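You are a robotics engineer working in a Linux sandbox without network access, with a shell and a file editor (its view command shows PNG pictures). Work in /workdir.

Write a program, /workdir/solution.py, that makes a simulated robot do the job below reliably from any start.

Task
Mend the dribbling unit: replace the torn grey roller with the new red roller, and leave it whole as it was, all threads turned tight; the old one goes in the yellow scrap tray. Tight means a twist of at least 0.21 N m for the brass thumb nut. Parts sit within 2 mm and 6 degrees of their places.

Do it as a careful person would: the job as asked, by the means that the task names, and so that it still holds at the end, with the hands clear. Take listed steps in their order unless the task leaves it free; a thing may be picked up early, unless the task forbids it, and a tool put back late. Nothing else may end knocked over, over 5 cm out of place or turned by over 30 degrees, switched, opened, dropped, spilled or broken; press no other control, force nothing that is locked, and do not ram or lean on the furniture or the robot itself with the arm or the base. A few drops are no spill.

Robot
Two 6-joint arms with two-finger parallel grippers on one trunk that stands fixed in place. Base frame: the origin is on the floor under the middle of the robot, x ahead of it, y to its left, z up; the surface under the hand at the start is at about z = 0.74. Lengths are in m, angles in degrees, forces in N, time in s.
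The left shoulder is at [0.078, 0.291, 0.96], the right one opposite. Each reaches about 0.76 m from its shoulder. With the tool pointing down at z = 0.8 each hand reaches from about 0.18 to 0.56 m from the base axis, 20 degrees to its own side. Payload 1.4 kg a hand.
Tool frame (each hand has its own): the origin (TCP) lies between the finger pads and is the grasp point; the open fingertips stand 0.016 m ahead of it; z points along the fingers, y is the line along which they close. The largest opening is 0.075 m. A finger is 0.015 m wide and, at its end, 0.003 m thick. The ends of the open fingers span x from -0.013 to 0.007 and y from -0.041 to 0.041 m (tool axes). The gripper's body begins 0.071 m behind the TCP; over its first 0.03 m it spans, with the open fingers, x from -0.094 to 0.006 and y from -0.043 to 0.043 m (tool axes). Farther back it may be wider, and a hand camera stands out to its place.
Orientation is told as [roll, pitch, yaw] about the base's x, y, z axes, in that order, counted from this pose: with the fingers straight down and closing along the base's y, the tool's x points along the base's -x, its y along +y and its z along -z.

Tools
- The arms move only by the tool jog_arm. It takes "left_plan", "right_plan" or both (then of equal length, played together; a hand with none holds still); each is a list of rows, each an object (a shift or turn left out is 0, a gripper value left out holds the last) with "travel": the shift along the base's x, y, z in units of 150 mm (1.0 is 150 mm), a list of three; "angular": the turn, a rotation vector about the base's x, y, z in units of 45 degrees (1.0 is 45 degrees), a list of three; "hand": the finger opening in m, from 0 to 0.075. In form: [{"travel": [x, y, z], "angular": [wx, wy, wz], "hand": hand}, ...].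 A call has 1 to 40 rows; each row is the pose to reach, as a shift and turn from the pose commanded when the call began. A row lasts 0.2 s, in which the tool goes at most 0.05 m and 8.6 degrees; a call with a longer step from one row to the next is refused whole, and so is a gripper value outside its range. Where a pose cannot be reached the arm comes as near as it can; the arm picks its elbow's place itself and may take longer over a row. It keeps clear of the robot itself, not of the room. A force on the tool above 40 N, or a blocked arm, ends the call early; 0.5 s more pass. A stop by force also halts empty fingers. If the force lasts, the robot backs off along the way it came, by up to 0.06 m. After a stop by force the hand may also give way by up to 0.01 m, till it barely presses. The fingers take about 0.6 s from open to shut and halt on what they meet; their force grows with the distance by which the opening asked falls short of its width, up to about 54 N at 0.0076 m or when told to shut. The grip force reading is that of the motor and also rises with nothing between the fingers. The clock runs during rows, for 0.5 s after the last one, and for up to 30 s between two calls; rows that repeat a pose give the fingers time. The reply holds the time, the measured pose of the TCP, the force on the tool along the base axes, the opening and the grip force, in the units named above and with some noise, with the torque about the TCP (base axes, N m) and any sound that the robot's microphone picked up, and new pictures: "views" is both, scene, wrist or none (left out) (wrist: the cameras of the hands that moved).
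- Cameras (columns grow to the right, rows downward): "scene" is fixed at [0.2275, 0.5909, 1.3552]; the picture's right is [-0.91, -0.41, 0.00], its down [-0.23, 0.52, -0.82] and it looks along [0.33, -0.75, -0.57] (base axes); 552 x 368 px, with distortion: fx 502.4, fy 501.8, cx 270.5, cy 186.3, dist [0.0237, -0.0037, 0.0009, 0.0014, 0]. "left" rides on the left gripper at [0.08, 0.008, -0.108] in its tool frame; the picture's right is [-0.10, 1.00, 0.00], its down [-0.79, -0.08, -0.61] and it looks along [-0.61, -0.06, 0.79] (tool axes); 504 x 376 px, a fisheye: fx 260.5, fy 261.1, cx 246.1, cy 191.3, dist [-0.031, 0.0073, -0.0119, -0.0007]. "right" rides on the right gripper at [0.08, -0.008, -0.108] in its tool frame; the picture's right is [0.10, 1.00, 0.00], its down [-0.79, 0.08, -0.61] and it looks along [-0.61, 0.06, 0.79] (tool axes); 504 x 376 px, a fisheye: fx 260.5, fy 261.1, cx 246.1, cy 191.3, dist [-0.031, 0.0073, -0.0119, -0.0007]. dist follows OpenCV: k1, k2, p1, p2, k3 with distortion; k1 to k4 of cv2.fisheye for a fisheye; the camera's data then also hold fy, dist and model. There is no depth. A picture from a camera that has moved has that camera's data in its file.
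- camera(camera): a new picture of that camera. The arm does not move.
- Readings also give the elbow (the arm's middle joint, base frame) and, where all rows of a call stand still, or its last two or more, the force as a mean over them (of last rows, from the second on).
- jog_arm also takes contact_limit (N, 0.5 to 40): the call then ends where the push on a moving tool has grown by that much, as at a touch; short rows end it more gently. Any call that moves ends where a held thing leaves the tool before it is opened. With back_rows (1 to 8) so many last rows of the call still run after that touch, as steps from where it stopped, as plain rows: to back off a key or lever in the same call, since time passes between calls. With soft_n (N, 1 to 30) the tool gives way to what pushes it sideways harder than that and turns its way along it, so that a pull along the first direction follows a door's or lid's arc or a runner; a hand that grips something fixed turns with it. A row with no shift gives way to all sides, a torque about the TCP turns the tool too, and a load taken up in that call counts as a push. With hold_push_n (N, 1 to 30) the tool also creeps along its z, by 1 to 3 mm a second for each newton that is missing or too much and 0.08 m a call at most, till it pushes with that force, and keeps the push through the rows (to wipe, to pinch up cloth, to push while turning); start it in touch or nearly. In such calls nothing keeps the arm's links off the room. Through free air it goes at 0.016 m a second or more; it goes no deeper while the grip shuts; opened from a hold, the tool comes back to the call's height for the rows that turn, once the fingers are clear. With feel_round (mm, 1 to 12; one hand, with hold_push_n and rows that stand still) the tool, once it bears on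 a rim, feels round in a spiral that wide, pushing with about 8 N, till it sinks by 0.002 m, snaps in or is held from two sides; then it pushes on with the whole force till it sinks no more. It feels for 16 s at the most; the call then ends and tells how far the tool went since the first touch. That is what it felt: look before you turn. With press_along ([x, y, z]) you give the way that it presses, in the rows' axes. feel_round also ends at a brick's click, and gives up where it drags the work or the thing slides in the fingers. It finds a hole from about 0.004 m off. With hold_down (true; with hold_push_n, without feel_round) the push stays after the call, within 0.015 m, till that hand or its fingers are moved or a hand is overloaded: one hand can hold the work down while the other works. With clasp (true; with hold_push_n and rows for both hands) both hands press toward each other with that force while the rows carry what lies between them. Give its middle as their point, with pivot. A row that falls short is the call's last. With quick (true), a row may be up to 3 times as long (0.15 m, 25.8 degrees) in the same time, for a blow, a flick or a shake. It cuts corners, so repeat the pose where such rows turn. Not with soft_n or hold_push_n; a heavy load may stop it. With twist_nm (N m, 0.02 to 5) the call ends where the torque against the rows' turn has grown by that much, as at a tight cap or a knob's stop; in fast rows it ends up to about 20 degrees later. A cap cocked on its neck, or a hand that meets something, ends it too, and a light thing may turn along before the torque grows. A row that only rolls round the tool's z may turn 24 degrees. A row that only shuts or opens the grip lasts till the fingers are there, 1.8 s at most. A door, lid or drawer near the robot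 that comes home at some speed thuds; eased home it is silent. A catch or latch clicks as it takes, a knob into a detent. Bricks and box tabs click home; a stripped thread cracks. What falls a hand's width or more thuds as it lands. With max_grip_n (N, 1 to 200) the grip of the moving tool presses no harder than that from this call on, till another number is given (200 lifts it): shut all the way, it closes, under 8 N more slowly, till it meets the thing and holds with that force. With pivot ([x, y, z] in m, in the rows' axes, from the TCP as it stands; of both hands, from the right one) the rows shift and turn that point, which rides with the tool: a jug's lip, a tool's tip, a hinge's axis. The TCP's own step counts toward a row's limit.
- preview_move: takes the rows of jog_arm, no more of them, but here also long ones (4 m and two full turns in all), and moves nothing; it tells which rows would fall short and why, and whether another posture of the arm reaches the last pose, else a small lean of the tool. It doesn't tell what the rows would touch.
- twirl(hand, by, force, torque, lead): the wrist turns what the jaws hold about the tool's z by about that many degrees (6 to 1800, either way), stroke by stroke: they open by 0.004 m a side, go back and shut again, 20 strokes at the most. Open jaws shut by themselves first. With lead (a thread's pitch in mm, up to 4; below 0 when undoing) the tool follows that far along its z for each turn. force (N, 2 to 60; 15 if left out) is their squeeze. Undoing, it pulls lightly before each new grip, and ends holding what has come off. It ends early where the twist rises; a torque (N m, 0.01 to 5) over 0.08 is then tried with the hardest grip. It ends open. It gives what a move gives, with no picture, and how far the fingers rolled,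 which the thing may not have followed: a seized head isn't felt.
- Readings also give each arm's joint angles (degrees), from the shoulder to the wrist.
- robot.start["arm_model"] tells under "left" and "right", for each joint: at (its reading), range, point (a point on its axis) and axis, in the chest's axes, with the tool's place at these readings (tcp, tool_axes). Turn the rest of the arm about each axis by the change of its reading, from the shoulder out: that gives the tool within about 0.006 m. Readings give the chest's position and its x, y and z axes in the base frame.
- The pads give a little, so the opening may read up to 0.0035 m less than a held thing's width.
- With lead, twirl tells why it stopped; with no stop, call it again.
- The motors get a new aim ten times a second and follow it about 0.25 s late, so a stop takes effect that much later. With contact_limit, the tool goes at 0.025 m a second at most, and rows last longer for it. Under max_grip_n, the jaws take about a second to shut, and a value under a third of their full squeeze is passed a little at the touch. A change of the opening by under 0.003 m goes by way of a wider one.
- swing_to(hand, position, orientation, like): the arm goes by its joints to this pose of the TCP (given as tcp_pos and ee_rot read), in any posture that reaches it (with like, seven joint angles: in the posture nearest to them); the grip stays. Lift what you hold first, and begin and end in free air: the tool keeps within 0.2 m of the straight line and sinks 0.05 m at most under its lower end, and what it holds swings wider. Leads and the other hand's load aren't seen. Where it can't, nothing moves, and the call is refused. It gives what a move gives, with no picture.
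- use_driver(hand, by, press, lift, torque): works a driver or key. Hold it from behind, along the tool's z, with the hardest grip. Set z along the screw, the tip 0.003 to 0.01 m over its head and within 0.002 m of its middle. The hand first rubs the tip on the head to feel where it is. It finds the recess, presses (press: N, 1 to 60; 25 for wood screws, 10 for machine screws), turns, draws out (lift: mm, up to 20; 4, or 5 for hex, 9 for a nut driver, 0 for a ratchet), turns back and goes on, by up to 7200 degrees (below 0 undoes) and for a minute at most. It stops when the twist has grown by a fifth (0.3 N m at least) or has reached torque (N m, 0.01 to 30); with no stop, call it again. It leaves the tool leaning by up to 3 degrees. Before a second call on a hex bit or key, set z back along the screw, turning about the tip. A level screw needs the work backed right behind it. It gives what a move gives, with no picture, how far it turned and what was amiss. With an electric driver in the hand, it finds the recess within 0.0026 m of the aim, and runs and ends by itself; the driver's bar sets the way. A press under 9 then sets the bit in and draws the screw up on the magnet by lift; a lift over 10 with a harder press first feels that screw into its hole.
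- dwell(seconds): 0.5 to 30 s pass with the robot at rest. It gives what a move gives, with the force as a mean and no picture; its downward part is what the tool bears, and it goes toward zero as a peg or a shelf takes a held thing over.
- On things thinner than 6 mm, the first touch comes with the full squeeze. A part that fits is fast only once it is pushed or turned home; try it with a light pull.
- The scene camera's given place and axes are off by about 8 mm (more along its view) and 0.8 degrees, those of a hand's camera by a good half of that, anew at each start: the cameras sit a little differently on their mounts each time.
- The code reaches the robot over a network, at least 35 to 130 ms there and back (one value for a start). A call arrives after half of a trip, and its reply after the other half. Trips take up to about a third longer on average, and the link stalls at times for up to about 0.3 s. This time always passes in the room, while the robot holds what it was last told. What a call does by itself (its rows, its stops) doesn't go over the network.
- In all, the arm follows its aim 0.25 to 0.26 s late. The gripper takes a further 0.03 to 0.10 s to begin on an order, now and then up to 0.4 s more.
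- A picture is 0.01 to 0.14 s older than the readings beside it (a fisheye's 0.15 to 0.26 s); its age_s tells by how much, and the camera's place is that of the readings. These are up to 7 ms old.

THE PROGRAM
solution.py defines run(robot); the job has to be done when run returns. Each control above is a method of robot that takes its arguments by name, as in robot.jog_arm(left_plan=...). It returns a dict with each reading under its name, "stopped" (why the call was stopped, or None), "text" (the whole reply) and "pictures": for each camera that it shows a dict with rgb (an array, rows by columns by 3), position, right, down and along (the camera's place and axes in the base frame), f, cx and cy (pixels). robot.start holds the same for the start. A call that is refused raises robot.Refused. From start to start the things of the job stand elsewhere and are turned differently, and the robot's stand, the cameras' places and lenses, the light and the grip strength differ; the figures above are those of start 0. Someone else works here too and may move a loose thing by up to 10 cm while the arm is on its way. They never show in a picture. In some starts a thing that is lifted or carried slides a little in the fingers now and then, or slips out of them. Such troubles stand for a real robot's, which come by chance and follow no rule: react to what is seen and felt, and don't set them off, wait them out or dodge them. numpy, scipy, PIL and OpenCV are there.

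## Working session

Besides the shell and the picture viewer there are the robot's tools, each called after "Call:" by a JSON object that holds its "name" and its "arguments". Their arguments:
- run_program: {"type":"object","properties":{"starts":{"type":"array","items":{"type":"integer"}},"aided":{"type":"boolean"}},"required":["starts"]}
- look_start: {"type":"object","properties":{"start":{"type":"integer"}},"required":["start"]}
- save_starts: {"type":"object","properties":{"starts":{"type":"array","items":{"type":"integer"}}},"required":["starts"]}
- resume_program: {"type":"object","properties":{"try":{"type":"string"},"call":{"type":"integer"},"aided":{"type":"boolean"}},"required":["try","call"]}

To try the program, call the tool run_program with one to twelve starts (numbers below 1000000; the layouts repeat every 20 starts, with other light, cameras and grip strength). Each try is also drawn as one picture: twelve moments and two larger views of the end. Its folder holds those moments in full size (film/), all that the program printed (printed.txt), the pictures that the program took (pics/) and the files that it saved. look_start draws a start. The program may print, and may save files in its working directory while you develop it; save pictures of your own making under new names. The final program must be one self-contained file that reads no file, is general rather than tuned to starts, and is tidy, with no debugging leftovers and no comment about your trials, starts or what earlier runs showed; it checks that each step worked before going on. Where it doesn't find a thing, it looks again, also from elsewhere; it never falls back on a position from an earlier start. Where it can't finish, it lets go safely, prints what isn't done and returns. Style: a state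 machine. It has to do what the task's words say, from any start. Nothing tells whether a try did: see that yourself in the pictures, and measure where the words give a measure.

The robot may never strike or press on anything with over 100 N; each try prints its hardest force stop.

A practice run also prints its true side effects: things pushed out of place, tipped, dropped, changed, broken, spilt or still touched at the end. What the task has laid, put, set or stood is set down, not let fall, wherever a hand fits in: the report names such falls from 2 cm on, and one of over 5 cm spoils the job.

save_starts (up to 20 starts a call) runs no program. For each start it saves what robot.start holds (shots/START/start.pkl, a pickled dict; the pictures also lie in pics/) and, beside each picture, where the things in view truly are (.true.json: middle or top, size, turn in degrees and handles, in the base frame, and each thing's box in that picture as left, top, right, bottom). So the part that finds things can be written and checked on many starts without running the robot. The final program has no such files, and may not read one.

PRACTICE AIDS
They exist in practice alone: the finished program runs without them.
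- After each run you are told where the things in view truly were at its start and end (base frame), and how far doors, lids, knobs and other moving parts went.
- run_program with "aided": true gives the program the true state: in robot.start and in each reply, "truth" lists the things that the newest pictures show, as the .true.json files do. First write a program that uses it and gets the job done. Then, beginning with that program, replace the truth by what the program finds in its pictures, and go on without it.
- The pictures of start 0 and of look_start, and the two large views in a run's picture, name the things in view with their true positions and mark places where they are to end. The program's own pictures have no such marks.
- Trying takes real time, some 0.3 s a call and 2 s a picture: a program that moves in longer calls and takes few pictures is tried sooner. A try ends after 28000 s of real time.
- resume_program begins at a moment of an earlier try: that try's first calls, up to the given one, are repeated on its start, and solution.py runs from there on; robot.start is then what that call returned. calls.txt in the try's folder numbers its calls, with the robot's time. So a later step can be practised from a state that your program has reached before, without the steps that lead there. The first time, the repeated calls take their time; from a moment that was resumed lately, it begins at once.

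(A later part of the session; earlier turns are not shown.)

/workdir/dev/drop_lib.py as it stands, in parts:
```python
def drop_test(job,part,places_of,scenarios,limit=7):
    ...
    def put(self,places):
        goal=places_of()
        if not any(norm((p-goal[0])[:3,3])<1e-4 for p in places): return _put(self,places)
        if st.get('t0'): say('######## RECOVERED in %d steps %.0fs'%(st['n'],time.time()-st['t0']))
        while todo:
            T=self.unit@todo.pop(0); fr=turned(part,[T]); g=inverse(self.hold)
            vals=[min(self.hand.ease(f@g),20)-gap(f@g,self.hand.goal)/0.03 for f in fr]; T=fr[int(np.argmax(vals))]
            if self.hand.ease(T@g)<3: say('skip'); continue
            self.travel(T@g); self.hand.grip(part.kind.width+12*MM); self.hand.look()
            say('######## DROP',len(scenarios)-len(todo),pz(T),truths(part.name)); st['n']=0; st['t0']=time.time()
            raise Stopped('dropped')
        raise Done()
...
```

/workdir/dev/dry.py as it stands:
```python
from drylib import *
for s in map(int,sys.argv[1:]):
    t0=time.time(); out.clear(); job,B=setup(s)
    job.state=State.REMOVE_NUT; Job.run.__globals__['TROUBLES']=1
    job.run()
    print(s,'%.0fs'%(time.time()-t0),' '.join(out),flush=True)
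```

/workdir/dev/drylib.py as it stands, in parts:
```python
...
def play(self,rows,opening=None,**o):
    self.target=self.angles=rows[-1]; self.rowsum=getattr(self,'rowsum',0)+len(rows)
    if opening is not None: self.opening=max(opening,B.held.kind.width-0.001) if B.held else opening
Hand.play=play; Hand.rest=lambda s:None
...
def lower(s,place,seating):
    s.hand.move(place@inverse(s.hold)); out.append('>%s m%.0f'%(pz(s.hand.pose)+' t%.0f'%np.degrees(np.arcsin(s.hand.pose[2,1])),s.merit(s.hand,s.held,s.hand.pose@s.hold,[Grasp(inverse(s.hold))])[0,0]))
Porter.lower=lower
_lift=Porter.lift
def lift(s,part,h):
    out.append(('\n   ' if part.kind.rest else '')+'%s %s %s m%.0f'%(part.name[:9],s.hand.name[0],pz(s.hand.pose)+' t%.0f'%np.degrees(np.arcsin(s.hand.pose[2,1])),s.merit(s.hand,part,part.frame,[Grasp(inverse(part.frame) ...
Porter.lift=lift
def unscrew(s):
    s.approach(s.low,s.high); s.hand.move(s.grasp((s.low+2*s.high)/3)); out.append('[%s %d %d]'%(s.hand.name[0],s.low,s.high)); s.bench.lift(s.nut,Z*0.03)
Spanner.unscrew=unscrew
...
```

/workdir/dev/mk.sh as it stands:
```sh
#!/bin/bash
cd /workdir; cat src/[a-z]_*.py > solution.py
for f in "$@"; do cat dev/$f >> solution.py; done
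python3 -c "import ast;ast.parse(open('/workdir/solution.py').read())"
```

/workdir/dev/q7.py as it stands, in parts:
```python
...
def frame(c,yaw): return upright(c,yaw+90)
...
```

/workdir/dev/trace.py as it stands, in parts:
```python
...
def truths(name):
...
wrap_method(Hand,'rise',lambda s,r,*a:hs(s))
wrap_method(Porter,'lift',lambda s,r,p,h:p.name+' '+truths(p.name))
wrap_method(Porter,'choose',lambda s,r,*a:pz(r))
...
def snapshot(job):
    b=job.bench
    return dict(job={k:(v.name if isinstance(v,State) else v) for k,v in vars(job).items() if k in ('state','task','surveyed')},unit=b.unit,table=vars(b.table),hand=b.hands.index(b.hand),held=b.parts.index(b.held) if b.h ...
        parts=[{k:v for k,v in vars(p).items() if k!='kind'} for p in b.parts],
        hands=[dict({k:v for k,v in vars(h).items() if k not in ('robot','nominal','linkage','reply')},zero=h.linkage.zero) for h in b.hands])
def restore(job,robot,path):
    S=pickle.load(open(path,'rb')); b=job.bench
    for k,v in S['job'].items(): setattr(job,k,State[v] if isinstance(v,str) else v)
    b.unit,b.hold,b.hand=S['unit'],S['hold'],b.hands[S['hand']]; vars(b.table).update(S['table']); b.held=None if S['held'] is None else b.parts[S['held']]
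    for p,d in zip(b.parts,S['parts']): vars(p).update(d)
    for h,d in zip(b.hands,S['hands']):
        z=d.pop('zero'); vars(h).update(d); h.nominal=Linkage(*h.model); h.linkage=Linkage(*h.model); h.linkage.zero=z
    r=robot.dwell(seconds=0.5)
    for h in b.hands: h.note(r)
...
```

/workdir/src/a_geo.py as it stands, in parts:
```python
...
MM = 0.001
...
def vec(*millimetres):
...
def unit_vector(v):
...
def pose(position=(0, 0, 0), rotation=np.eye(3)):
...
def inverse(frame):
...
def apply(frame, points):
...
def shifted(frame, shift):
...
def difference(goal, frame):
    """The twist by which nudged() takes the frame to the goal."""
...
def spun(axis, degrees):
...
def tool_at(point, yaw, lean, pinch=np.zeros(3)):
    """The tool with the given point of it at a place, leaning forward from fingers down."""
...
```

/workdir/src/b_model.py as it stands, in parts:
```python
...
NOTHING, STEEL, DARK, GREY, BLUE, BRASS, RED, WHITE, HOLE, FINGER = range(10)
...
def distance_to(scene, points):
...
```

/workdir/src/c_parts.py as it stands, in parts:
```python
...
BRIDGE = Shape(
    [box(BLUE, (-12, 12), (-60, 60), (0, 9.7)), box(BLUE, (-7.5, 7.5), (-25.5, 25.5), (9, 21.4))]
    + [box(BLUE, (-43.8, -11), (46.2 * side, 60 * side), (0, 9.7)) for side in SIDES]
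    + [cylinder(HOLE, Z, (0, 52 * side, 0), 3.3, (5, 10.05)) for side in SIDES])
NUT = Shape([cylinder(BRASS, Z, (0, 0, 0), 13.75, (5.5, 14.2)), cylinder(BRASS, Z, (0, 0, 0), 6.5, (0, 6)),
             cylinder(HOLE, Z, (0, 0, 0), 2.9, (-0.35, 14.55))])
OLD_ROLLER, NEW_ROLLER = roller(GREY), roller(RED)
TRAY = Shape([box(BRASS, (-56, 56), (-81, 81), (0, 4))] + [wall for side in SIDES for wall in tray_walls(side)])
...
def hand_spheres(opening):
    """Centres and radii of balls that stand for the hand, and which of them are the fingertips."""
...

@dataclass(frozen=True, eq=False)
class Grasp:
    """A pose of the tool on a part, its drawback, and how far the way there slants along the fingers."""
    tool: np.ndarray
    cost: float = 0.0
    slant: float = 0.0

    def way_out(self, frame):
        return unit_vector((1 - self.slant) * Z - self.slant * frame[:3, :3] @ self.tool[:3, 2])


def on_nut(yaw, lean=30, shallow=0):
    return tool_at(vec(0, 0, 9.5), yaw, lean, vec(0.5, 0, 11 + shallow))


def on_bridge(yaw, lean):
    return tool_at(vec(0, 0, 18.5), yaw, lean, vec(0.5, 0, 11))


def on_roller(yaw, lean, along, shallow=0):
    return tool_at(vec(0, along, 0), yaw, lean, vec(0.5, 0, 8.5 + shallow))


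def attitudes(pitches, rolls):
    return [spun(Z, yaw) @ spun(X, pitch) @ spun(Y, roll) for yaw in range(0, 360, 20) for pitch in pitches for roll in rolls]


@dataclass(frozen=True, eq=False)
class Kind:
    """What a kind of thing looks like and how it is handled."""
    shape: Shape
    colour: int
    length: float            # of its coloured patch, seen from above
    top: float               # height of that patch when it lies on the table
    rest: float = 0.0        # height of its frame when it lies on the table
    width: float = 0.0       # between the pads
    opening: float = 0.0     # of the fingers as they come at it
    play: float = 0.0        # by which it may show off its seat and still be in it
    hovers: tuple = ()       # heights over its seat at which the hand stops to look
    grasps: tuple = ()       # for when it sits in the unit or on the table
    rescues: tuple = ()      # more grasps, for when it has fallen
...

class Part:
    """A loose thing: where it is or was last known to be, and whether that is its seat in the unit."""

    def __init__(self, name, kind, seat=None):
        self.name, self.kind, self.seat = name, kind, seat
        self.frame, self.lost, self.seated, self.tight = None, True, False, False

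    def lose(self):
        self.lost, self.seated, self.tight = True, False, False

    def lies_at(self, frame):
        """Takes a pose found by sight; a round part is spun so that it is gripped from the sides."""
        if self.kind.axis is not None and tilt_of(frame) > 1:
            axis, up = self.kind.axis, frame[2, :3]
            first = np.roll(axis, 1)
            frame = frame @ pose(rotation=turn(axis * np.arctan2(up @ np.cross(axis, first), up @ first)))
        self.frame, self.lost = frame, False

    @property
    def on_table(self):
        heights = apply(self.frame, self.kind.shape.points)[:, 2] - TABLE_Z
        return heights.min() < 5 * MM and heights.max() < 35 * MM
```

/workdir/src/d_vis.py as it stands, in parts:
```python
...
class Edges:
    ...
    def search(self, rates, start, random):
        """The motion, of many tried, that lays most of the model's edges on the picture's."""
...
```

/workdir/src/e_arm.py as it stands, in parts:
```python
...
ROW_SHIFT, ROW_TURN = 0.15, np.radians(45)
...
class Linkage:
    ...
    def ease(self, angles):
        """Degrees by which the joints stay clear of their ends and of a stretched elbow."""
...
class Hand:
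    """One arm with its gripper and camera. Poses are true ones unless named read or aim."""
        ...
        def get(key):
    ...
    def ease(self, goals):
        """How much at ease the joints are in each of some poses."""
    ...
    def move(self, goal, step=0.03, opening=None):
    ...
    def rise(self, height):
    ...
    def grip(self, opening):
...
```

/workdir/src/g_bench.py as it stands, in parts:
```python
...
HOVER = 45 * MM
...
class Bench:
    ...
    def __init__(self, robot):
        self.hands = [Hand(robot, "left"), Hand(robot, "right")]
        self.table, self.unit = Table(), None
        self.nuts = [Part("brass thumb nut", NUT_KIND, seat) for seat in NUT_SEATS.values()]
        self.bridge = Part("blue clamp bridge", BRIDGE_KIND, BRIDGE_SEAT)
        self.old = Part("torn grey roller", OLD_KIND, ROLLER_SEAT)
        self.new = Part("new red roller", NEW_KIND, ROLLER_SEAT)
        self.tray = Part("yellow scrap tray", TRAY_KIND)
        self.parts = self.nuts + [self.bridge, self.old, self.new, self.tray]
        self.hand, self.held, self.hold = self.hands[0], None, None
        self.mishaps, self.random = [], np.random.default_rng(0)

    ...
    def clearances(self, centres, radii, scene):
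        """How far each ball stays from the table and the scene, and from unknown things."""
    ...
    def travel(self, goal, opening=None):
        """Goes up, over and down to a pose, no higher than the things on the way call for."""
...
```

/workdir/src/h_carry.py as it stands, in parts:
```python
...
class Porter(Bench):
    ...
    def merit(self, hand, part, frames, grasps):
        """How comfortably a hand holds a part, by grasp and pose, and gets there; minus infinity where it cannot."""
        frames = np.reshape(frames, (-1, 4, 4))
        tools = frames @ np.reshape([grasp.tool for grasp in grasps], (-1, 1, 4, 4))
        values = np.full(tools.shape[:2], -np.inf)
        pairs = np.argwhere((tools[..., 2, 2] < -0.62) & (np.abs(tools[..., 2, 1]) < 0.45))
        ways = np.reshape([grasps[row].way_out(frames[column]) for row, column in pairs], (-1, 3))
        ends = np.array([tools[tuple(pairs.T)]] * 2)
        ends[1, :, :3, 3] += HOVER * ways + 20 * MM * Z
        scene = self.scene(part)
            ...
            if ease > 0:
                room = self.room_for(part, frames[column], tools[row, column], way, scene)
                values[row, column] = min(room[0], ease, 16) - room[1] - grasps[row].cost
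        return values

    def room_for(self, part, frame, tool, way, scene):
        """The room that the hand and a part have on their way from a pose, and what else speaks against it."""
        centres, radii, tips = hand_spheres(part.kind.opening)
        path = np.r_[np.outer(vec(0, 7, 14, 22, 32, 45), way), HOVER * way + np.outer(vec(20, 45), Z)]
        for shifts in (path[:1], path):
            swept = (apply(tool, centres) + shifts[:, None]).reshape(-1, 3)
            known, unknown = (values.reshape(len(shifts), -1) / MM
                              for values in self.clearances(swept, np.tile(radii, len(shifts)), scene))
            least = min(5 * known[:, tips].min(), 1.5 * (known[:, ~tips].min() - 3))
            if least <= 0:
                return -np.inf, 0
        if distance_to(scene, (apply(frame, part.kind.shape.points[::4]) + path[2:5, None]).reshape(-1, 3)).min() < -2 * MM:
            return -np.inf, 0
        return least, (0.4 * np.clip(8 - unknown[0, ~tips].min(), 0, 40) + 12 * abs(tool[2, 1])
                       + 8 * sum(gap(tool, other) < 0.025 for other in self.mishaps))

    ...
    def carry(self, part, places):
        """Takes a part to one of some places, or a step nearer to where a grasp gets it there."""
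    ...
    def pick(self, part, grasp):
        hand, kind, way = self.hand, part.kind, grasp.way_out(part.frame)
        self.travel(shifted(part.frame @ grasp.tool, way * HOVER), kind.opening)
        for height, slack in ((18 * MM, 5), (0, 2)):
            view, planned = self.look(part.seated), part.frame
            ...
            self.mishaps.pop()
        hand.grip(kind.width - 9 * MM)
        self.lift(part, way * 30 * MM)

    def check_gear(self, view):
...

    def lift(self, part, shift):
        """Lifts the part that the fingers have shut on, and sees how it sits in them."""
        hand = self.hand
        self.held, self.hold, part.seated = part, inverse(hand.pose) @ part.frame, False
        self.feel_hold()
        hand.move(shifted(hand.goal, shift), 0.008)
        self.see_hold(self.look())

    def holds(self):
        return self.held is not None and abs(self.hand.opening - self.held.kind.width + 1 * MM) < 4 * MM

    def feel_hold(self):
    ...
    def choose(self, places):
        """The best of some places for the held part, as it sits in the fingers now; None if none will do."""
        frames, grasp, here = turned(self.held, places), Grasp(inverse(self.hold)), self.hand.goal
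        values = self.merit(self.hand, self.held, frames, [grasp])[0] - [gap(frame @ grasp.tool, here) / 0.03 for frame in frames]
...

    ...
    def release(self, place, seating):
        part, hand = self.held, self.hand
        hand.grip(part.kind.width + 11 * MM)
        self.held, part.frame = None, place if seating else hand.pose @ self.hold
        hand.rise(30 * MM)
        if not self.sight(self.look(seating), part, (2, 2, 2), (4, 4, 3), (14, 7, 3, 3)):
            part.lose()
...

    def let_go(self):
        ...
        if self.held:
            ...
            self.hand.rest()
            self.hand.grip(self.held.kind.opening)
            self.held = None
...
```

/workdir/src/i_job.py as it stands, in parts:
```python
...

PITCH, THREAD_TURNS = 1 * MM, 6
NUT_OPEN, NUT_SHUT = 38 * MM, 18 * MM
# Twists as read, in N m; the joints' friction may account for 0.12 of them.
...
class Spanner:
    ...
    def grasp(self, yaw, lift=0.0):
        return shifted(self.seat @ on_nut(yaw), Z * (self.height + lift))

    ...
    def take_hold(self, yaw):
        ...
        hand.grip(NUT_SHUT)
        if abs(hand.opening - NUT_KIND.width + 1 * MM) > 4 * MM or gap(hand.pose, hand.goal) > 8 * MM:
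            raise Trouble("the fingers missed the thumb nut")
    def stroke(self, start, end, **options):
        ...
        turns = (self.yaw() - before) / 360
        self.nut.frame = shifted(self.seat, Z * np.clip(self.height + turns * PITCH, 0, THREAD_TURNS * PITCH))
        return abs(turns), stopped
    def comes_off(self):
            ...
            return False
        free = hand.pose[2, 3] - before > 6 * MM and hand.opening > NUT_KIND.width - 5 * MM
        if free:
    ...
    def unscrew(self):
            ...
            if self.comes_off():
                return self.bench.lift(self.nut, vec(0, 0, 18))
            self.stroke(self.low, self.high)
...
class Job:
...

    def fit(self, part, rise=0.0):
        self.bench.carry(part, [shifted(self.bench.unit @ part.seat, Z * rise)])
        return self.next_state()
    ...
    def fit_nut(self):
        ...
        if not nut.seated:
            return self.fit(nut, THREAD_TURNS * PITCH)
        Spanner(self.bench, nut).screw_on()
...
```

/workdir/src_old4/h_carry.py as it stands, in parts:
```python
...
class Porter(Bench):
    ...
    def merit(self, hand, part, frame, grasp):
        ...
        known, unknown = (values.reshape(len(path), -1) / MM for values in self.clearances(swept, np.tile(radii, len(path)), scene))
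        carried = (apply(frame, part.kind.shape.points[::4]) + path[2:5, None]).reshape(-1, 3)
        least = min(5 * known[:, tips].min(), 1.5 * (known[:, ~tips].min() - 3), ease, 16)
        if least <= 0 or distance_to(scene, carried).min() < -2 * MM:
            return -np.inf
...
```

```bash
cd /workdir && python3 - <<'E'
def edit(p,*pairs):
    s=open(p).read()
    for a,b in pairs:
        assert s.count(a)==1,(p,s.count(a),a)
        s=s.replace(a,b)
    open(p,'w').write(s)
s=open('src/c_parts.py').read()
a=s.index('@dataclass(frozen=True, eq=False)\nclass Grasp'); b=s.index('class Part:')
s=s[:a]+'''@dataclass(frozen=True, eq=False)
class Grasp:
    """A pose of the tool on a part, with the part's width there."""
    tool: np.ndarray
    width: float
    cost: float = 0.0
    spare: float = 16 * MM   # by which the fingers open wider as they come
    slant: float = 0.0       # of their way there, from straight down (0) to along the fingers (1)

    @property
    def opening(self):
        return round(self.width + self.spare, 4)

    def way_out(self, frame):
        return unit_vector((1 - self.slant) * Z - self.slant * frame[:3, :3] @ self.tool[:3, 2])


def pinching(point, width, yaw, lean, depth=5, cost=0):
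    """A grasp with the fingertips some millimetres past a point of the part."""
    return Grasp(tool_at(vec(*point), yaw, lean, vec(0.5, 0, 16 - depth)), width * MM, cost)


def on_nut(yaw, lean=30, **options):
    return pinching((0, 0, 9.5), 27.5, yaw, lean, **options)


def on_boss(yaw, lean, **options):
    return pinching((0, 0, 18.5), 51, yaw, lean, **options)


def on_roller(yaw, lean, along, depth=7.5, cost=0):
    return pinching((0, along, 0), 25.4, yaw, lean, depth, cost)


def in_tight_places(grasps):
    return [replace(grasp, spare=spare * MM, slant=slant, cost=grasp.cost + extra + slant)
            for grasp in grasps for spare, extra in ((16, 0), (9, 4)) for slant in (0, 0.5, 1)]


def attitudes(pitches, rolls):
    return [spun(Z, yaw) @ spun(X, pitch) @ spun(Y, roll) for yaw in range(0, 360, 20) for pitch in pitches for roll in rolls]


@dataclass(frozen=True, eq=False)
class Kind:
    """What a kind of thing looks like and how it is handled."""
    shape: Shape
    colour: int
    length: float            # of its coloured patch, seen from above
    top: float               # height of that patch when it lies on the table
    rest: float = 0.0        # height of its frame when it lies on the table
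    play: float = 0.0        # by which it may show off its seat and still be in it
    thread: float = 0.0      # by which it sinks in its seat as it is screwed on
    hovers: tuple = ()       # heights over its seat at which the hand stops to look
    grasps: tuple = ()       # for when it sits in the unit or on the table
    rescues: tuple = ()      # more grasps, for when it has fallen
    turns: tuple = ()        # turns that leave it the same
    axis: tuple = None       # about which it is round
    twins: tuple = ()        # moves after which it looks much the same
    tumbles: tuple = ()      # attitudes in which to look for it when it has fallen
    yaws: tuple = ()         # at which it is laid aside
    stands: tuple = ((0,),)  # groups of rolls at which it can be set down, the best first


NUT_KIND = Kind(
    NUT, BRASS, 30 * MM, 11 * MM, play=2.5 * MM, thread=6 * MM, hovers=vec(29, 20, 13),
    grasps=[on_nut(0), on_nut(0, 15, cost=4)],
    rescues=in_tight_places([on_nut(0, lean, depth=depth, cost=5 - depth) for lean in range(0, 360, 10) for depth in (5, 2)]
                            + [pinching((0, 0, 1), 13, 0, lean, 2, 6) for lean in range(150, 211, 15)]),
    turns=[spun(Z, degrees) for degrees in range(0, 360, 30)], axis=Z, twins=[pose(vec(0, 0, 19.7)) @ spun(Y, 180)],
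    tumbles=attitudes([0], range(0, 181, 30)), yaws=[0],
    stands=[(0,), (-10, 10), (-20, 20), (-90, 90, -80, 80, -100, 100), (180, -165, 165)])
BRIDGE_KIND = Kind(
    BRIDGE, BLUE, 120 * MM, 10 * MM, play=2.5 * MM, hovers=vec(45, 36, 29),
    grasps=[on_boss(yaw, lean, cost=cost) for yaw in (0, 180) for lean, cost in ((30, 0), (18, 3), (0, 6))],
    rescues=in_tight_places(
        [on_boss(yaw, lean) for yaw in (0, 180) for lean in range(-110, 111, 10)]
        + [pinching((0, 0, 4.85), 24, yaw, lean, 2, 3) for yaw in (-90, 90) for lean in range(0, 360, 20)]
        + [pinching((-34, 53.1 * side, 4.85), 13.8, yaw, lean, 3, 5)
           for side in SIDES for yaw in (0, 180) for lean in range(0, 360, 10)]),
    turns=[np.eye(4)], tumbles=attitudes([0, -25, 25], [0, -30, 30, -60, 60, -90, 90, 120, 195]),
    yaws=(0, -30, 30, -60, 60), stands=[(0,), (-10, 10), (-20, 20), (35, 45), (90, 111), (122,), (198,)])
OLD_KIND = Kind(
    OLD_ROLLER, GREY, 72 * MM, 15 * MM, 13 * MM, play=3.5 * MM, hovers=vec(45, 30, 20),
    grasps=[on_roller(yaw, *style) for yaw in (-90, 90) for style in
            ((25, 16, 7.5, 0), (33, 16, 7.5, 1), (14, 16, 7.5, 2), (2, 16, 7.5, 4), (-15, 16, 7.5, 6),
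             (25, -16, 7.5, 3), (35, -22, 7.5, 5), (20, 18, 4.5, 5), (20, -18, 4.5, 6))],
    rescues=in_tight_places([on_roller(yaw, lean, along, depth, 7.5 - depth) for yaw in (-90, 90)
                             for lean in range(-60, 76, 15) for along in (-26, 0, 26) for depth in (7.5, 3.5)]),
    turns=[spun(Y, degrees) for degrees in (0, -17, 17)], axis=Y, twins=[spun(Z, 180)],
    tumbles=attitudes([0, -20, 20, -40, 40], [0]), yaws=range(0, 360, 30))
NEW_KIND = replace(OLD_KIND, shape=NEW_ROLLER, colour=RED)
TRAY_KIND = Kind(TRAY, BRASS, 180 * MM, 20 * MM)
UNIT_KIND = replace(BRIDGE_KIND, top=56 * MM)


'''+s[b:]
open('src/c_parts.py','w').write(s)

edit('src/h_carry.py',
('''                room = self.room_for(part, frames[column], tools[row, column], way, scene)
                values[row, column] = min(room[0], ease, 16) - room[1] - grasps[row].cost
''','''                room, drawback = self.room_for(part, frames[column], grasps[row], way, scene)
                values[row, column] = min(room, ease, 16) - drawback
'''),
('''    def room_for(self, part, frame, tool, way, scene):''','''    def room_for(self, part, frame, grasp, way, scene):'''),
('''        centres, radii, tips = hand_spheres(part.kind.opening)
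''','''        (centres, radii, tips), tool = hand_spheres(grasp.opening), frame @ grasp.tool
'''),
('''            known, unknown = (values.reshape(len(shifts), -1) / MM
                              for values in self.clearances(swept, np.tile(radii, len(shifts)), scene))
''','''            known, unknown = (values.reshape(len(shifts), -1) / MM for values in
                              self.clearances(swept, np.tile(radii, len(shifts)), scene + [(part.kind.shape, frame)]))
'''),
("return least, (0.4 * np.clip(","return least, (grasp.cost + 0.4 * np.clip("),
('''        hand, kind, way = self.hand, part.kind, grasp.way_out(part.frame)
        self.travel(shifted(part.frame @ grasp.tool, way * HOVER), kind.opening)
''','''        hand, way = self.hand, grasp.way_out(part.frame)
        self.travel(shifted(part.frame @ grasp.tool, way * HOVER), grasp.opening)
'''),
('''        hand.grip(kind.width - 9 * MM)
        self.lift(part, way * 30 * MM)
''','''        hand.grip(grasp.width - 9 * MM)
        self.lift(part, grasp, 30 * MM)
'''),
('''    def lift(self, part, shift):''','''    def lift(self, part, grasp, height):'''),
('''        self.held, self.hold, part.seated = part, inverse(hand.pose) @ part.frame, False
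        self.feel_hold()
        hand.move(shifted(hand.goal, shift), 0.008)
''','''        self.held, self.grasp, self.hold, part.seated = part, grasp, inverse(hand.pose) @ part.frame, False
        self.feel_hold()
        hand.move(shifted(hand.goal, grasp.way_out(part.frame) * height), 0.008)
'''),
("self.hand.opening - self.held.kind.width + 1 * MM","self.hand.opening - self.grasp.width + 1 * MM"),
("Grasp(inverse(self.hold)), self.hand.goal","replace(self.grasp, tool=inverse(self.hold)), self.hand.goal"),
('''        hand.grip(part.kind.width + 11 * MM)
        self.held, part.frame = None, place if seating else hand.pose @ self.hold
        hand.rise(30 * MM)
''','''        hand.grip(self.grasp.width + 11 * MM)
        self.held, part.frame = None, place if seating else hand.pose @ self.hold
        hand.move(shifted(hand.goal, self.grasp.way_out(place) * 30 * MM), 0.008)
'''),
("self.hand.grip(self.held.kind.opening)","self.hand.grip(self.grasp.opening)"),
)
edit('src/i_job.py',
("PITCH, THREAD_TURNS = 1 * MM, 6\nNUT_OPEN, NUT_SHUT = 38 * MM, 18 * MM","PITCH, THREAD_TURNS = 1 * MM, 6\nNUT_GRASP, NUT_OPEN, NUT_SHUT = on_nut(0), 38 * MM, 18 * MM"),
("self.seat @ on_nut(yaw), Z","self.seat @ on_nut(yaw).tool, Z"),
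("abs(hand.opening - NUT_KIND.width + 1 * MM)","abs(hand.opening - NUT_GRASP.width + 1 * MM)"),
("hand.opening > NUT_KIND.width - 5 * MM","hand.opening > NUT_GRASP.width - 5 * MM"),
("self.bench.lift(self.nut, vec(0, 0, 18))","self.bench.lift(self.nut, NUT_GRASP, 18 * MM)"),
("0, THREAD_TURNS * PITCH))","0, NUT_KIND.thread))"),
('''    def fit(self, part, rise=0.0):
        self.bench.carry(part, [shifted(self.bench.unit @ part.seat, Z * rise)])''','''    def fit(self, part):
        self.bench.carry(part, [shifted(self.bench.unit @ part.seat, Z * part.kind.thread)])'''),
("return self.fit(nut, THREAD_TURNS * PITCH)","return self.fit(nut)"),
)
edit('src/g_bench.py',
("self.hand, self.held, self.hold = self.hands[0], None, None","self.hand, self.held, self.grasp, self.hold = self.hands[0], None, None, None"))
edit('dev/drylib.py',
("B.held.kind.width-0.001","B.grasp.width-0.001"),
("[Grasp(inverse(s.hold))]","[replace(s.grasp,tool=inverse(s.hold))]"),
("def lift(s,part,h):","def lift(s,part,g,h):"),("_lift(s,part,h)","_lift(s,part,g,h)"),
("[Grasp(inverse(part.frame)@s.hand.pose)]","[replace(g,tool=inverse(part.frame)@s.hand.pose)]"),
("s.bench.lift(s.nut,Z*0.03)","s.bench.lift(s.nut,NUT_GRASP,0.03)"))
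edit('dev/trace.py',("lambda s,r,p,h:p.name+' '+truths(p.name)","lambda s,r,p,g,h:p.name+' w%.0f s%.1f '%(g.width*1000,g.slant)+truths(p.name)"),
("hold=b.hold,\n","hold=b.hold,grasp=b.grasp and vars(b.grasp),\n"),
("vars(b.table).update(S['table']);","vars(b.table).update(S['table']); b.grasp=Grasp(**S['grasp']) if S.get('grasp') else NUT_GRASP;"))
edit('dev/drop_lib.py',("part.kind.width+12*MM","self.grasp.width+12*MM"))
E
cd dev; export OMP_NUM_THREADS=1 OPENBLAS_NUM_THREADS=1; (python3 dry.py 4 5 2>&1 | cut -c1-500; timeout 450 python3 cover.py 7 bridge roller) & (timeout 560 python3 cover.py 4 bridge nut > /tmp/cA.txt 2>&1); wait; cat /tmp/cA.txt
```

```text
The new roller is in, both thumb nuts are tight and the torn roller lies in the tray.
4 22s [l -95 25] brass thu l (502 -1 815 y-15 l30) t-0 m0 >(380 21 760 y-15 l30) t-0 m16 [l -85 35] brass thu l (502 102 815 y-5 l30) t-0 m6 >(395 155 760 y-5 l30) t-0 m16 blue clam l (504 50 815 y-0 l18) t-0 m8 >(322 -10 769 y-0 l18) t-0 m8 
   torn grey r (476 62 785 y90 l33) t-0 m15 >(500 -181 764 y90 l33) t-0 m15 
   new red r l (342 100 761 y-17 l14) t-0 m14 >(476 68 786 y-90 l14) t0 m14 blue clam l (322 -10 769 y-0 l18) t-0 m8 >(504 50 815 y-0 l18) t-0 m8 brass thu l (382 24 760 y-60 l30) t0 m16 >(504 2 821 y-60 l30) t0 m16 [l -95 25] brass thu l (397 159 760 y-60 l30) t0 m16 >(504 106 821 y-60 l30) t0 m16 [l -85 35]
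The new roller is in, both thumb nuts are tight and the torn roller lies in the tray.
5 44s [l -90 30] brass thu l (502 49 815 y-10 l30) t-0 m0 >(380 41 760 y-10 l30) t-0 m16 [l -80 40] brass thu l (502 152 815 y-0 l30) t-0 m3 >(380 160 760 y-0 l30) t-0 m16 blue clam l (504 100 815 y-0 l18) t-0 m8 >(322 100 769 y-0 l18) t-0 m8 
   torn grey r (474 113 786 y90 l30) t-17 m12 >(500 -130 765 y90 l25) t-0 m16 
   new red r l (579 52 763 y-87 l26) t17 m-0 >(476 121 789 y-90 l20) t0 m11 blue clam l (322 100 769 y-0 l18) t-0 m8 >(504 100 815 y-0 l18) t-0 m8 brass thu l (381 43 760 y-30 l30) t-0 m16 >(504 52 821 y-60 l30) t0 m16 [l -90 30] brass thu l (381 163 760 y-30 l30) t0 m16 >(504 156 821 y-60 l30) t0 m16 [l -80 40]
7 bridge 80 bad 2 marginal 1 38s [(2, -27, 25, 61, -26, 127), (76, -32, 28, 61, -32, 140)]
7 roller 57 bad 0 marginal 0 32s []
4 bridge 80 bad 5 marginal 1 66s [(8, -109, 12, 23, 4, 162), (64, -149, -12, 0, -11, 0), (70, -103, 26, 23, -5, 162), (74, -134, 12, 0, -4, 0), (76, -32, 28, 61, -32, 140)]
4 nut 72 bad 1 marginal 4 255s [(59, -70, 28, 4, 10, 37)]
```

```bash
cd /workdir && cat > dev/ed.py <<'E'
def edit(p,*pairs):
    p='/workdir/'+p; s=open(p).read()
    for a,b in pairs:
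        assert s.count(a)==1,(p,s.count(a),a)
        s=s.replace(a,b)
    open(p,'w').write(s)
def between(p,a,b,new):
    p='/workdir/'+p; s=open(p).read(); i=s.index(a); j=s.index(b,i) if b else len(s)
    open(p,'w').write(s[:i]+new+s[j:])
E
cd dev && python3 - <<'E'
from ed import *
edit('src/h_carry.py',
('''            known, unknown = (values.reshape(len(shifts), -1) / MM for values in
                              self.clearances(swept, np.tile(radii, len(shifts)), scene + [(part.kind.shape, frame)]))
''','''            known, unknown = (values.reshape(len(shifts), -1) / MM
                              for values in self.clearances(swept, np.tile(radii, len(shifts)), scene))
'''),
('''        if distance_to(scene, (apply(frame, part.kind.shape.points[::4]) + path[2:5, None]).reshape(-1, 3)).min() < -2 * MM:
''','''        carried = (apply(frame, part.kind.shape.points[::4]) + path[2:5, None]).reshape(-1, 3)
        if distance_to(scene, carried).min() < -2 * MM or distance_to([(part.kind.shape, frame)], swept).min() < 0.5 * MM:
'''))
E
grep -rn -i "robot's body" /workdir/runs/*/printed.txt /workdir/runs/*/calls.txt 2>/dev/null | head -5 | cut -c1-300
cat > x_prev.py <<'E'

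def run(robot):
    for name in ('left','right'):
        h=Hand(robot,name)
        for lean in (30,10,-10,-25):
          for y in (0.3,0.15,0.0,-0.1):
            for yaw in (-60,0,60):
                xs=np.arange(0.40,0.139,-0.02); plan=[]
                for x in xs:
                    g=tool_at(np.array([x,y*h.side,0.85]),yaw*h.side,lean); t=difference(g,h.read)
                    plan.append({"travel": (t[:3] / ROW_SHIFT).tolist(), "angular": (t[3:] / ROW_TURN).tolist()})
                e=h.ease([tool_at(np.array([x,y*h.side,0.85]),yaw*h.side,lean) for x in xs])
                try: r=robot.preview_move(**{name+'_plan':plan})['text']
                except robot.Refused as ex: r=str(ex)
                print(name,lean,y,yaw,e.round().astype(int).tolist(),repr(r))
        break
E
./mk.sh x_prev.py
```

```text
/workdir/runs/022_start2/printed.txt:159: 236|    ! jog_arm ["left hand out of reach, approached as far as the arm can: row 6 (row 6: the arm would meet the robot's body; short by 0.003 m and 2.0 degrees)"]
```

Call:
{"name": "run_program", "arguments": {"starts": [4], "aided": true}}

```text
start 4: the program ran to its end; ended at 5 s after 48 calls; force stops 0; side effects: none; picture: runs/026_start4/film.png
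truly, at the start (base frame, m): new red roller middle [0.359, 0.095, 0.753], turned -17.0 degrees; blue clamp bridge middle [0.491, 0.05, 0.797], turned -90.0 degrees; brass thumb nut middle [0.507, 0.102, 0.803], turned -90.0 degrees; brass thumb nut middle [0.507, -0.002, 0.803], turned -90.0 degrees; torn grey roller middle [0.476, 0.05, 0.778], turned -90.0 degrees; yellow scrap tray top [0.5, -0.21, 0.744], turned -90.0 degrees; yellow scrap tray middle [0.5, -0.21, 0.757], turned -90.0 degrees; sponge middle [0.24, 0.27, 0.756]; orange ball middle [0.49, 0.4, 0.765], turned -90.0 degrees
truly, at the end (base frame, m): new red roller middle [0.359, 0.095, 0.753], turned -17.0 degrees; blue clamp bridge middle [0.491, 0.05, 0.797], turned -90.0 degrees; brass thumb nut middle [0.507, 0.102, 0.803], turned -90.0 degrees; brass thumb nut middle [0.507, -0.002, 0.803], turned -90.0 degrees; torn grey roller middle [0.476, 0.05, 0.778], turned -90.0 degrees; yellow scrap tray top [0.5, -0.21, 0.744], turned -90.0 degrees; yellow scrap tray middle [0.5, -0.21, 0.757], turned -90.0 degrees; sponge middle [0.24, 0.27, 0.756]; orange ball middle [0.49, 0.4, 0.765], turned -90.0 degrees
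osture reaches the last pose from here)"
left -25 0.15 -60 [0, 4, 8, 10, 13, 15, 17, 18, 20, 21, 22, 24, 24, 25] "left hand would fall short: row 11, 12, 13, 14 (row 11: the arm would meet the robot's body; short by 0.005 m and 0.0 degrees; no clear posture reaches the last pose from here)"
left -25 0.15 0 [-90, 1, 6, 9, 13, 16, 19, 21, 23, 26, 28, 29, 31, 33] 'left hand would fall short: row 1, 13, 14 (row 1: joint 4 at its end (1 is at the shoulder); short by 0.022 m and 2.0 degrees; no clear posture reaches the last pose from here)'
left -25 0.15 60 [28, 31, 33, 36, 38, 40, 42, 44, 39, 35, 30, 26, 22, 18] "left hand would fall short: row 11, 12, 13, 14 (row 11: the arm would meet the robot's body; short by 0.005 m and 0.0 degrees; no clear posture reaches the last pose from here)"
left -25 0.0 -60 [-90, -90, -90, -90, -90, -90, -90, -90, -90, 1, 3, 5, 7, 8] 'left hand would fall short: row 1, 2, 3, 4, 5, 6, 7, 8, 9, 10, 11, 12, 13, 14 (row 1: joint 4 at its end (1 is at the shoulder); short by 0.13 m and 16.0 degrees; no clear posture reaches the last pose from here)'
left -25 0.0 0 [-90, -90, -90, -90, -90, 5, 9, 13, 16, 19, 22, 24, 27, 29] 'left hand would fall short: row 1, 2, 3, 4, 6, 7, 8, 9, 10, 11, 12, 13, 14 (row 1: joint 4 at its end (1 is at the shoulder); short by 0.107 m and 6.0 degrees; no clear posture reaches the last pose from here)'
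left -25 0.0 60 [31, 30, 28, 26, 25, 23, 21, 18, 16, 13, 10, 7, 3, -90] "left hand would fall short: row 11, 12, 13, 14 (row 11: the arm would meet the robot's body; short by 0.006 m and 0.0 degrees; no clear posture reaches the last pose from here)"
left -25 -0.1 -60 [-90, -90, -90, -90, -90, -90, -90, -90, -90, -90, -90, -90, -90, -90] 'left hand would fall short: row 1, 2, 3, 4, 5, 6, 7, 8, 9, 10, 11, 12, 13, 14 (row 1: joint 4 at its end (1 is at the shoulder); short by 0.219 m and 23.0 degrees; no clear posture reaches the last pose from here)'
left -25 -0.1 0 [-90, -90, -90, -90, -90, -90, -90, -90, -90, 5, 9, 13, 16, 19] 'left hand would fall short: row 1, 2, 3, 4, 5, 6, 7, 8, 9, 10, 11, 12, 13, 14 (row 1: joint 4 at its end (1 is at the shoulder); short by 0.177 m and 8.0 degrees; no clear posture reaches the last pose from here)'
left -25 -0.1 60 [20, 18, 16, 15, 13, 11, 8, 6, 4, 1, -90, -90, -90, -90] 'left hand would fall short: row 3, 4, 5, 6, 7, 8, 9, 10, 11, 12, 13, 14 (row 3: the arm would meet the other arm; short by 0.017 m and 0.0 degrees; no clear posture reaches the last pose from here)'
```

```bash
cd /workdir && python3 - <<'E'
import re
for l in open('runs/026_start4/printed.txt'):
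    m=re.match(r'left (\S+) (\S+) (\S+) \[(.*?)\] (.*)',l)
    if not m: continue
    r=re.search(r'\(row (\d+): ([^;]*);',m[5]); 
    print(m[1],m[2],m[3],'x=%.2f %s'%(0.42-0.02*int(r[1]),r[2][:40]) if r else 'ok', re.search(r'row ([\d, ]+)\(',m[5])[1] if r else '')
E
sed -n 150,160p runs/022_start2/printed.txt | cut -c1-200
```

```text
30 0.3 -60 x=0.20 the arm would meet the robot's body 11, 12, 13, 14 
30 0.3 0 x=0.24 the arm would meet the robot's body 9, 10, 11, 12, 13, 14 
30 0.3 60 x=0.20 the arm would meet the robot's body 11, 12, 13, 14 
30 0.15 -60 x=0.20 the arm would meet the robot's body 11, 12, 13, 14 
30 0.15 0 x=0.16 the arm would meet the robot's body 13, 14 
30 0.15 60 x=0.20 joint 6 at its end (1 is at the shoulder 11, 12, 13, 14 
30 0.0 -60 x=0.20 the arm would meet the robot's body 11, 12, 13, 14 
30 0.0 0 x=0.40 the arm would meet the other arm 1, 2, 3, 4, 5, 6, 7, 8, 9, 10, 11, 12, 13, 14 
30 0.0 60 x=0.40 the arm would meet the other arm 1, 2, 3, 4, 5, 6, 7, 8, 9, 10, 11, 12, 13, 14 
30 -0.1 -60 x=0.40 the arm would meet the other arm 1, 2, 3, 4, 5, 6, 7, 8, 9, 10, 11, 12, 13, 14 
30 -0.1 0 x=0.40 the arm would meet the other arm 1, 2, 3, 4, 5, 6, 7, 8, 9, 10, 11, 12, 13, 14 
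30 -0.1 60 x=0.40 the arm would meet the other arm 1, 2, 3, 4, 5, 6, 7, 8, 9, 10, 11, 12, 13, 14 
10 0.3 -60 x=0.20 the arm would meet the robot's body 11, 12, 13, 14 
10 0.3 0 x=0.24 the arm would meet the robot's body 9, 10, 11, 12, 13, 14 
10 0.3 60 x=0.20 the arm would meet the robot's body 11, 12, 13, 14 
10 0.15 -60 x=0.20 the arm would meet the robot's body 11, 12, 13, 14 
10 0.15 0 x=0.16 the arm would meet the robot's body 13, 14 
10 0.15 60 x=0.20 the arm would meet the robot's body 11, 12, 13, 14 
10 0.0 -60 x=0.40 the arm would meet the other arm 1, 2, 3, 4, 5, 6, 7, 8, 9, 10, 11, 12, 13, 14 
10 0.0 0 x=0.38 the arm would meet the other arm 2, 3, 4, 5, 6, 7, 8, 9, 10, 11, 12, 13, 14 
10 0.0 60 x=0.36 the arm would meet the other arm 3, 4, 5, 6, 7, 8, 9, 10, 11, 12, 13, 14 
10 -0.1 -60 x=0.40 the arm would meet the other arm 1, 2, 3, 4, 5, 6, 7, 8, 9, 10, 11, 12, 13, 14 
10 -0.1 0 x=0.40 the arm would meet the other arm 1, 2, 3, 4, 5, 6, 7, 8, 9, 10, 11, 12, 13, 14 
10 -0.1 60 x=0.40 the arm would meet the other arm 1, 2, 3, 4, 5, 6, 7, 8, 9, 10, 11, 12, 13, 14 
-10 0.3 -60 x=0.20 the arm would meet the robot's body 11, 12, 13, 14 
-10 0.3 0 x=0.20 the arm would meet the robot's body 11, 12, 13, 14 
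-10 0.3 60 x=0.20 the arm would meet the robot's body 11, 12, 13, 14 
-10 0.15 -60 x=0.20 the arm would meet the robot's body 11, 12, 13, 14 
-10 0.15 0 x=0.16 the arm would meet the robot's body 13, 14 
-10 0.15 60 x=0.20 the arm would meet the robot's body 11, 12, 13, 14 
-10 0.0 -60 x=0.40 the arm would meet the other arm 1, 2, 3, 4, 5, 6, 7, 8, 9, 10, 11, 12, 13, 14 
-10 0.0 0 x=0.40 joint 4 at its end (1 is at the shoulder 1, 4, 5, 6, 7, 8, 9, 10, 11, 12, 13, 14 
-10 0.0 60 x=0.20 the arm would meet the robot's body 11, 12, 13, 14 
-10 -0.1 -60 x=0.40 the arm would meet the other arm 1, 2, 3, 4, 5, 6, 7, 8, 9, 10, 11, 12, 13, 14 
-10 -0.1 0 x=0.40 the arm would meet the other arm 1, 2, 3, 4, 5, 6, 7, 8, 9, 10, 11, 12, 13, 14 
-10 -0.1 60 x=0.40 the arm would meet the other arm 1, 2, 3, 4, 5, 6, 7, 8, 9, 10, 11, 12, 13, 14 
-25 0.3 -60 x=0.20 the arm would meet the robot's body 11, 12, 13, 14 
-25 0.3 0 x=0.16 the arm would meet the robot's body 13, 14 
-25 0.3 60 x=0.20 the arm would meet the robot's body 11, 12, 13, 14 
-25 0.15 -60 x=0.20 the arm would meet the robot's body 11, 12, 13, 14 
-25 0.15 0 x=0.40 joint 4 at its end (1 is at the shoulder 1, 13, 14 
-25 0.15 60 x=0.20 the arm would meet the robot's body 11, 12, 13, 14 
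-25 0.0 -60 x=0.40 joint 4 at its end (1 is at the shoulder 1, 2, 3, 4, 5, 6, 7, 8, 9, 10, 11, 12, 13, 14 
-25 0.0 0 x=0.40 joint 4 at its end (1 is at the shoulder 1, 2, 3, 4, 6, 7, 8, 9, 10, 11, 12, 13, 14 
-25 0.0 60 x=0.20 the arm would meet the robot's body 11, 12, 13, 14 
-25 -0.1 -60 x=0.40 joint 4 at its end (1 is at the shoulder 1, 2, 3, 4, 5, 6, 7, 8, 9, 10, 11, 12, 13, 14 
-25 -0.1 0 x=0.40 joint 4 at its end (1 is at the shoulder 1, 2, 3, 4, 5, 6, 7, 8, 9, 10, 11, 12, 13, 14 
-25 -0.1 60 x=0.36 the arm would meet the other arm 3, 4, 5, 6, 7, 8, 9, 10, 11, 12, 13, 14 
 229|   choose (325 92 740.0 y30 t0) 0s
 230|   travel l (319 89 813.0 y30 t30) lag [-0.3 0.5 -0.5 -0.2 0.1 -0.1] o51.0 F[-1.6 0.2 -2.1] T0.02 -0.04 0.02 5s
 232|     learn left (318 89 812.6 y30 t30) 0.58 n158 [-0.6 -0.5 -0.5 0.1 -0.2 -0.1]
 232|     refit c4 0.75 m0.79 (324 92 784.1 y30 t0) [-0.0 -0.0 0.0 -0.1 0.1 0.0]
Trying to take the bridge off: something lies where the blue clamp bridge was to go
 233|   rise l (317 89 850.0 y30 t30) lag [-1.8 0.5 -0.0 0.1 0.6 -0.4] o51.0 F[3.7 -1.7 -1.4] T0.00 0.02 0.03 2s
 235|     learn left (314 88 851.8 y30 t30) 0.59 n157 [-2.1 -0.6 1.7 0.3 -0.1 0.6]
 235|     refit c4 0.65 m0.71 (320 91 823.4 y30 t0) [-0.0 -0.1 0.1 -0.1 -0.1 -0.1]
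 235|   choose (265 77 740.0 y30 t0) 0s
 236|    ! jog_arm ["left hand out of reach, approached as far as the arm can: row 6 (row 6: the arm would meet the robot's body; short by 0.003 m and 2.0 degrees)"]
 237|   travel l (259 72 811.2 y32 t30) lag [-0.2 -0.3 -0.1 -0.2 -0.1 0.0] o51.0 F[0.8 -0.9 -0.6] T-0.01 0.00 -0.01 7s
```

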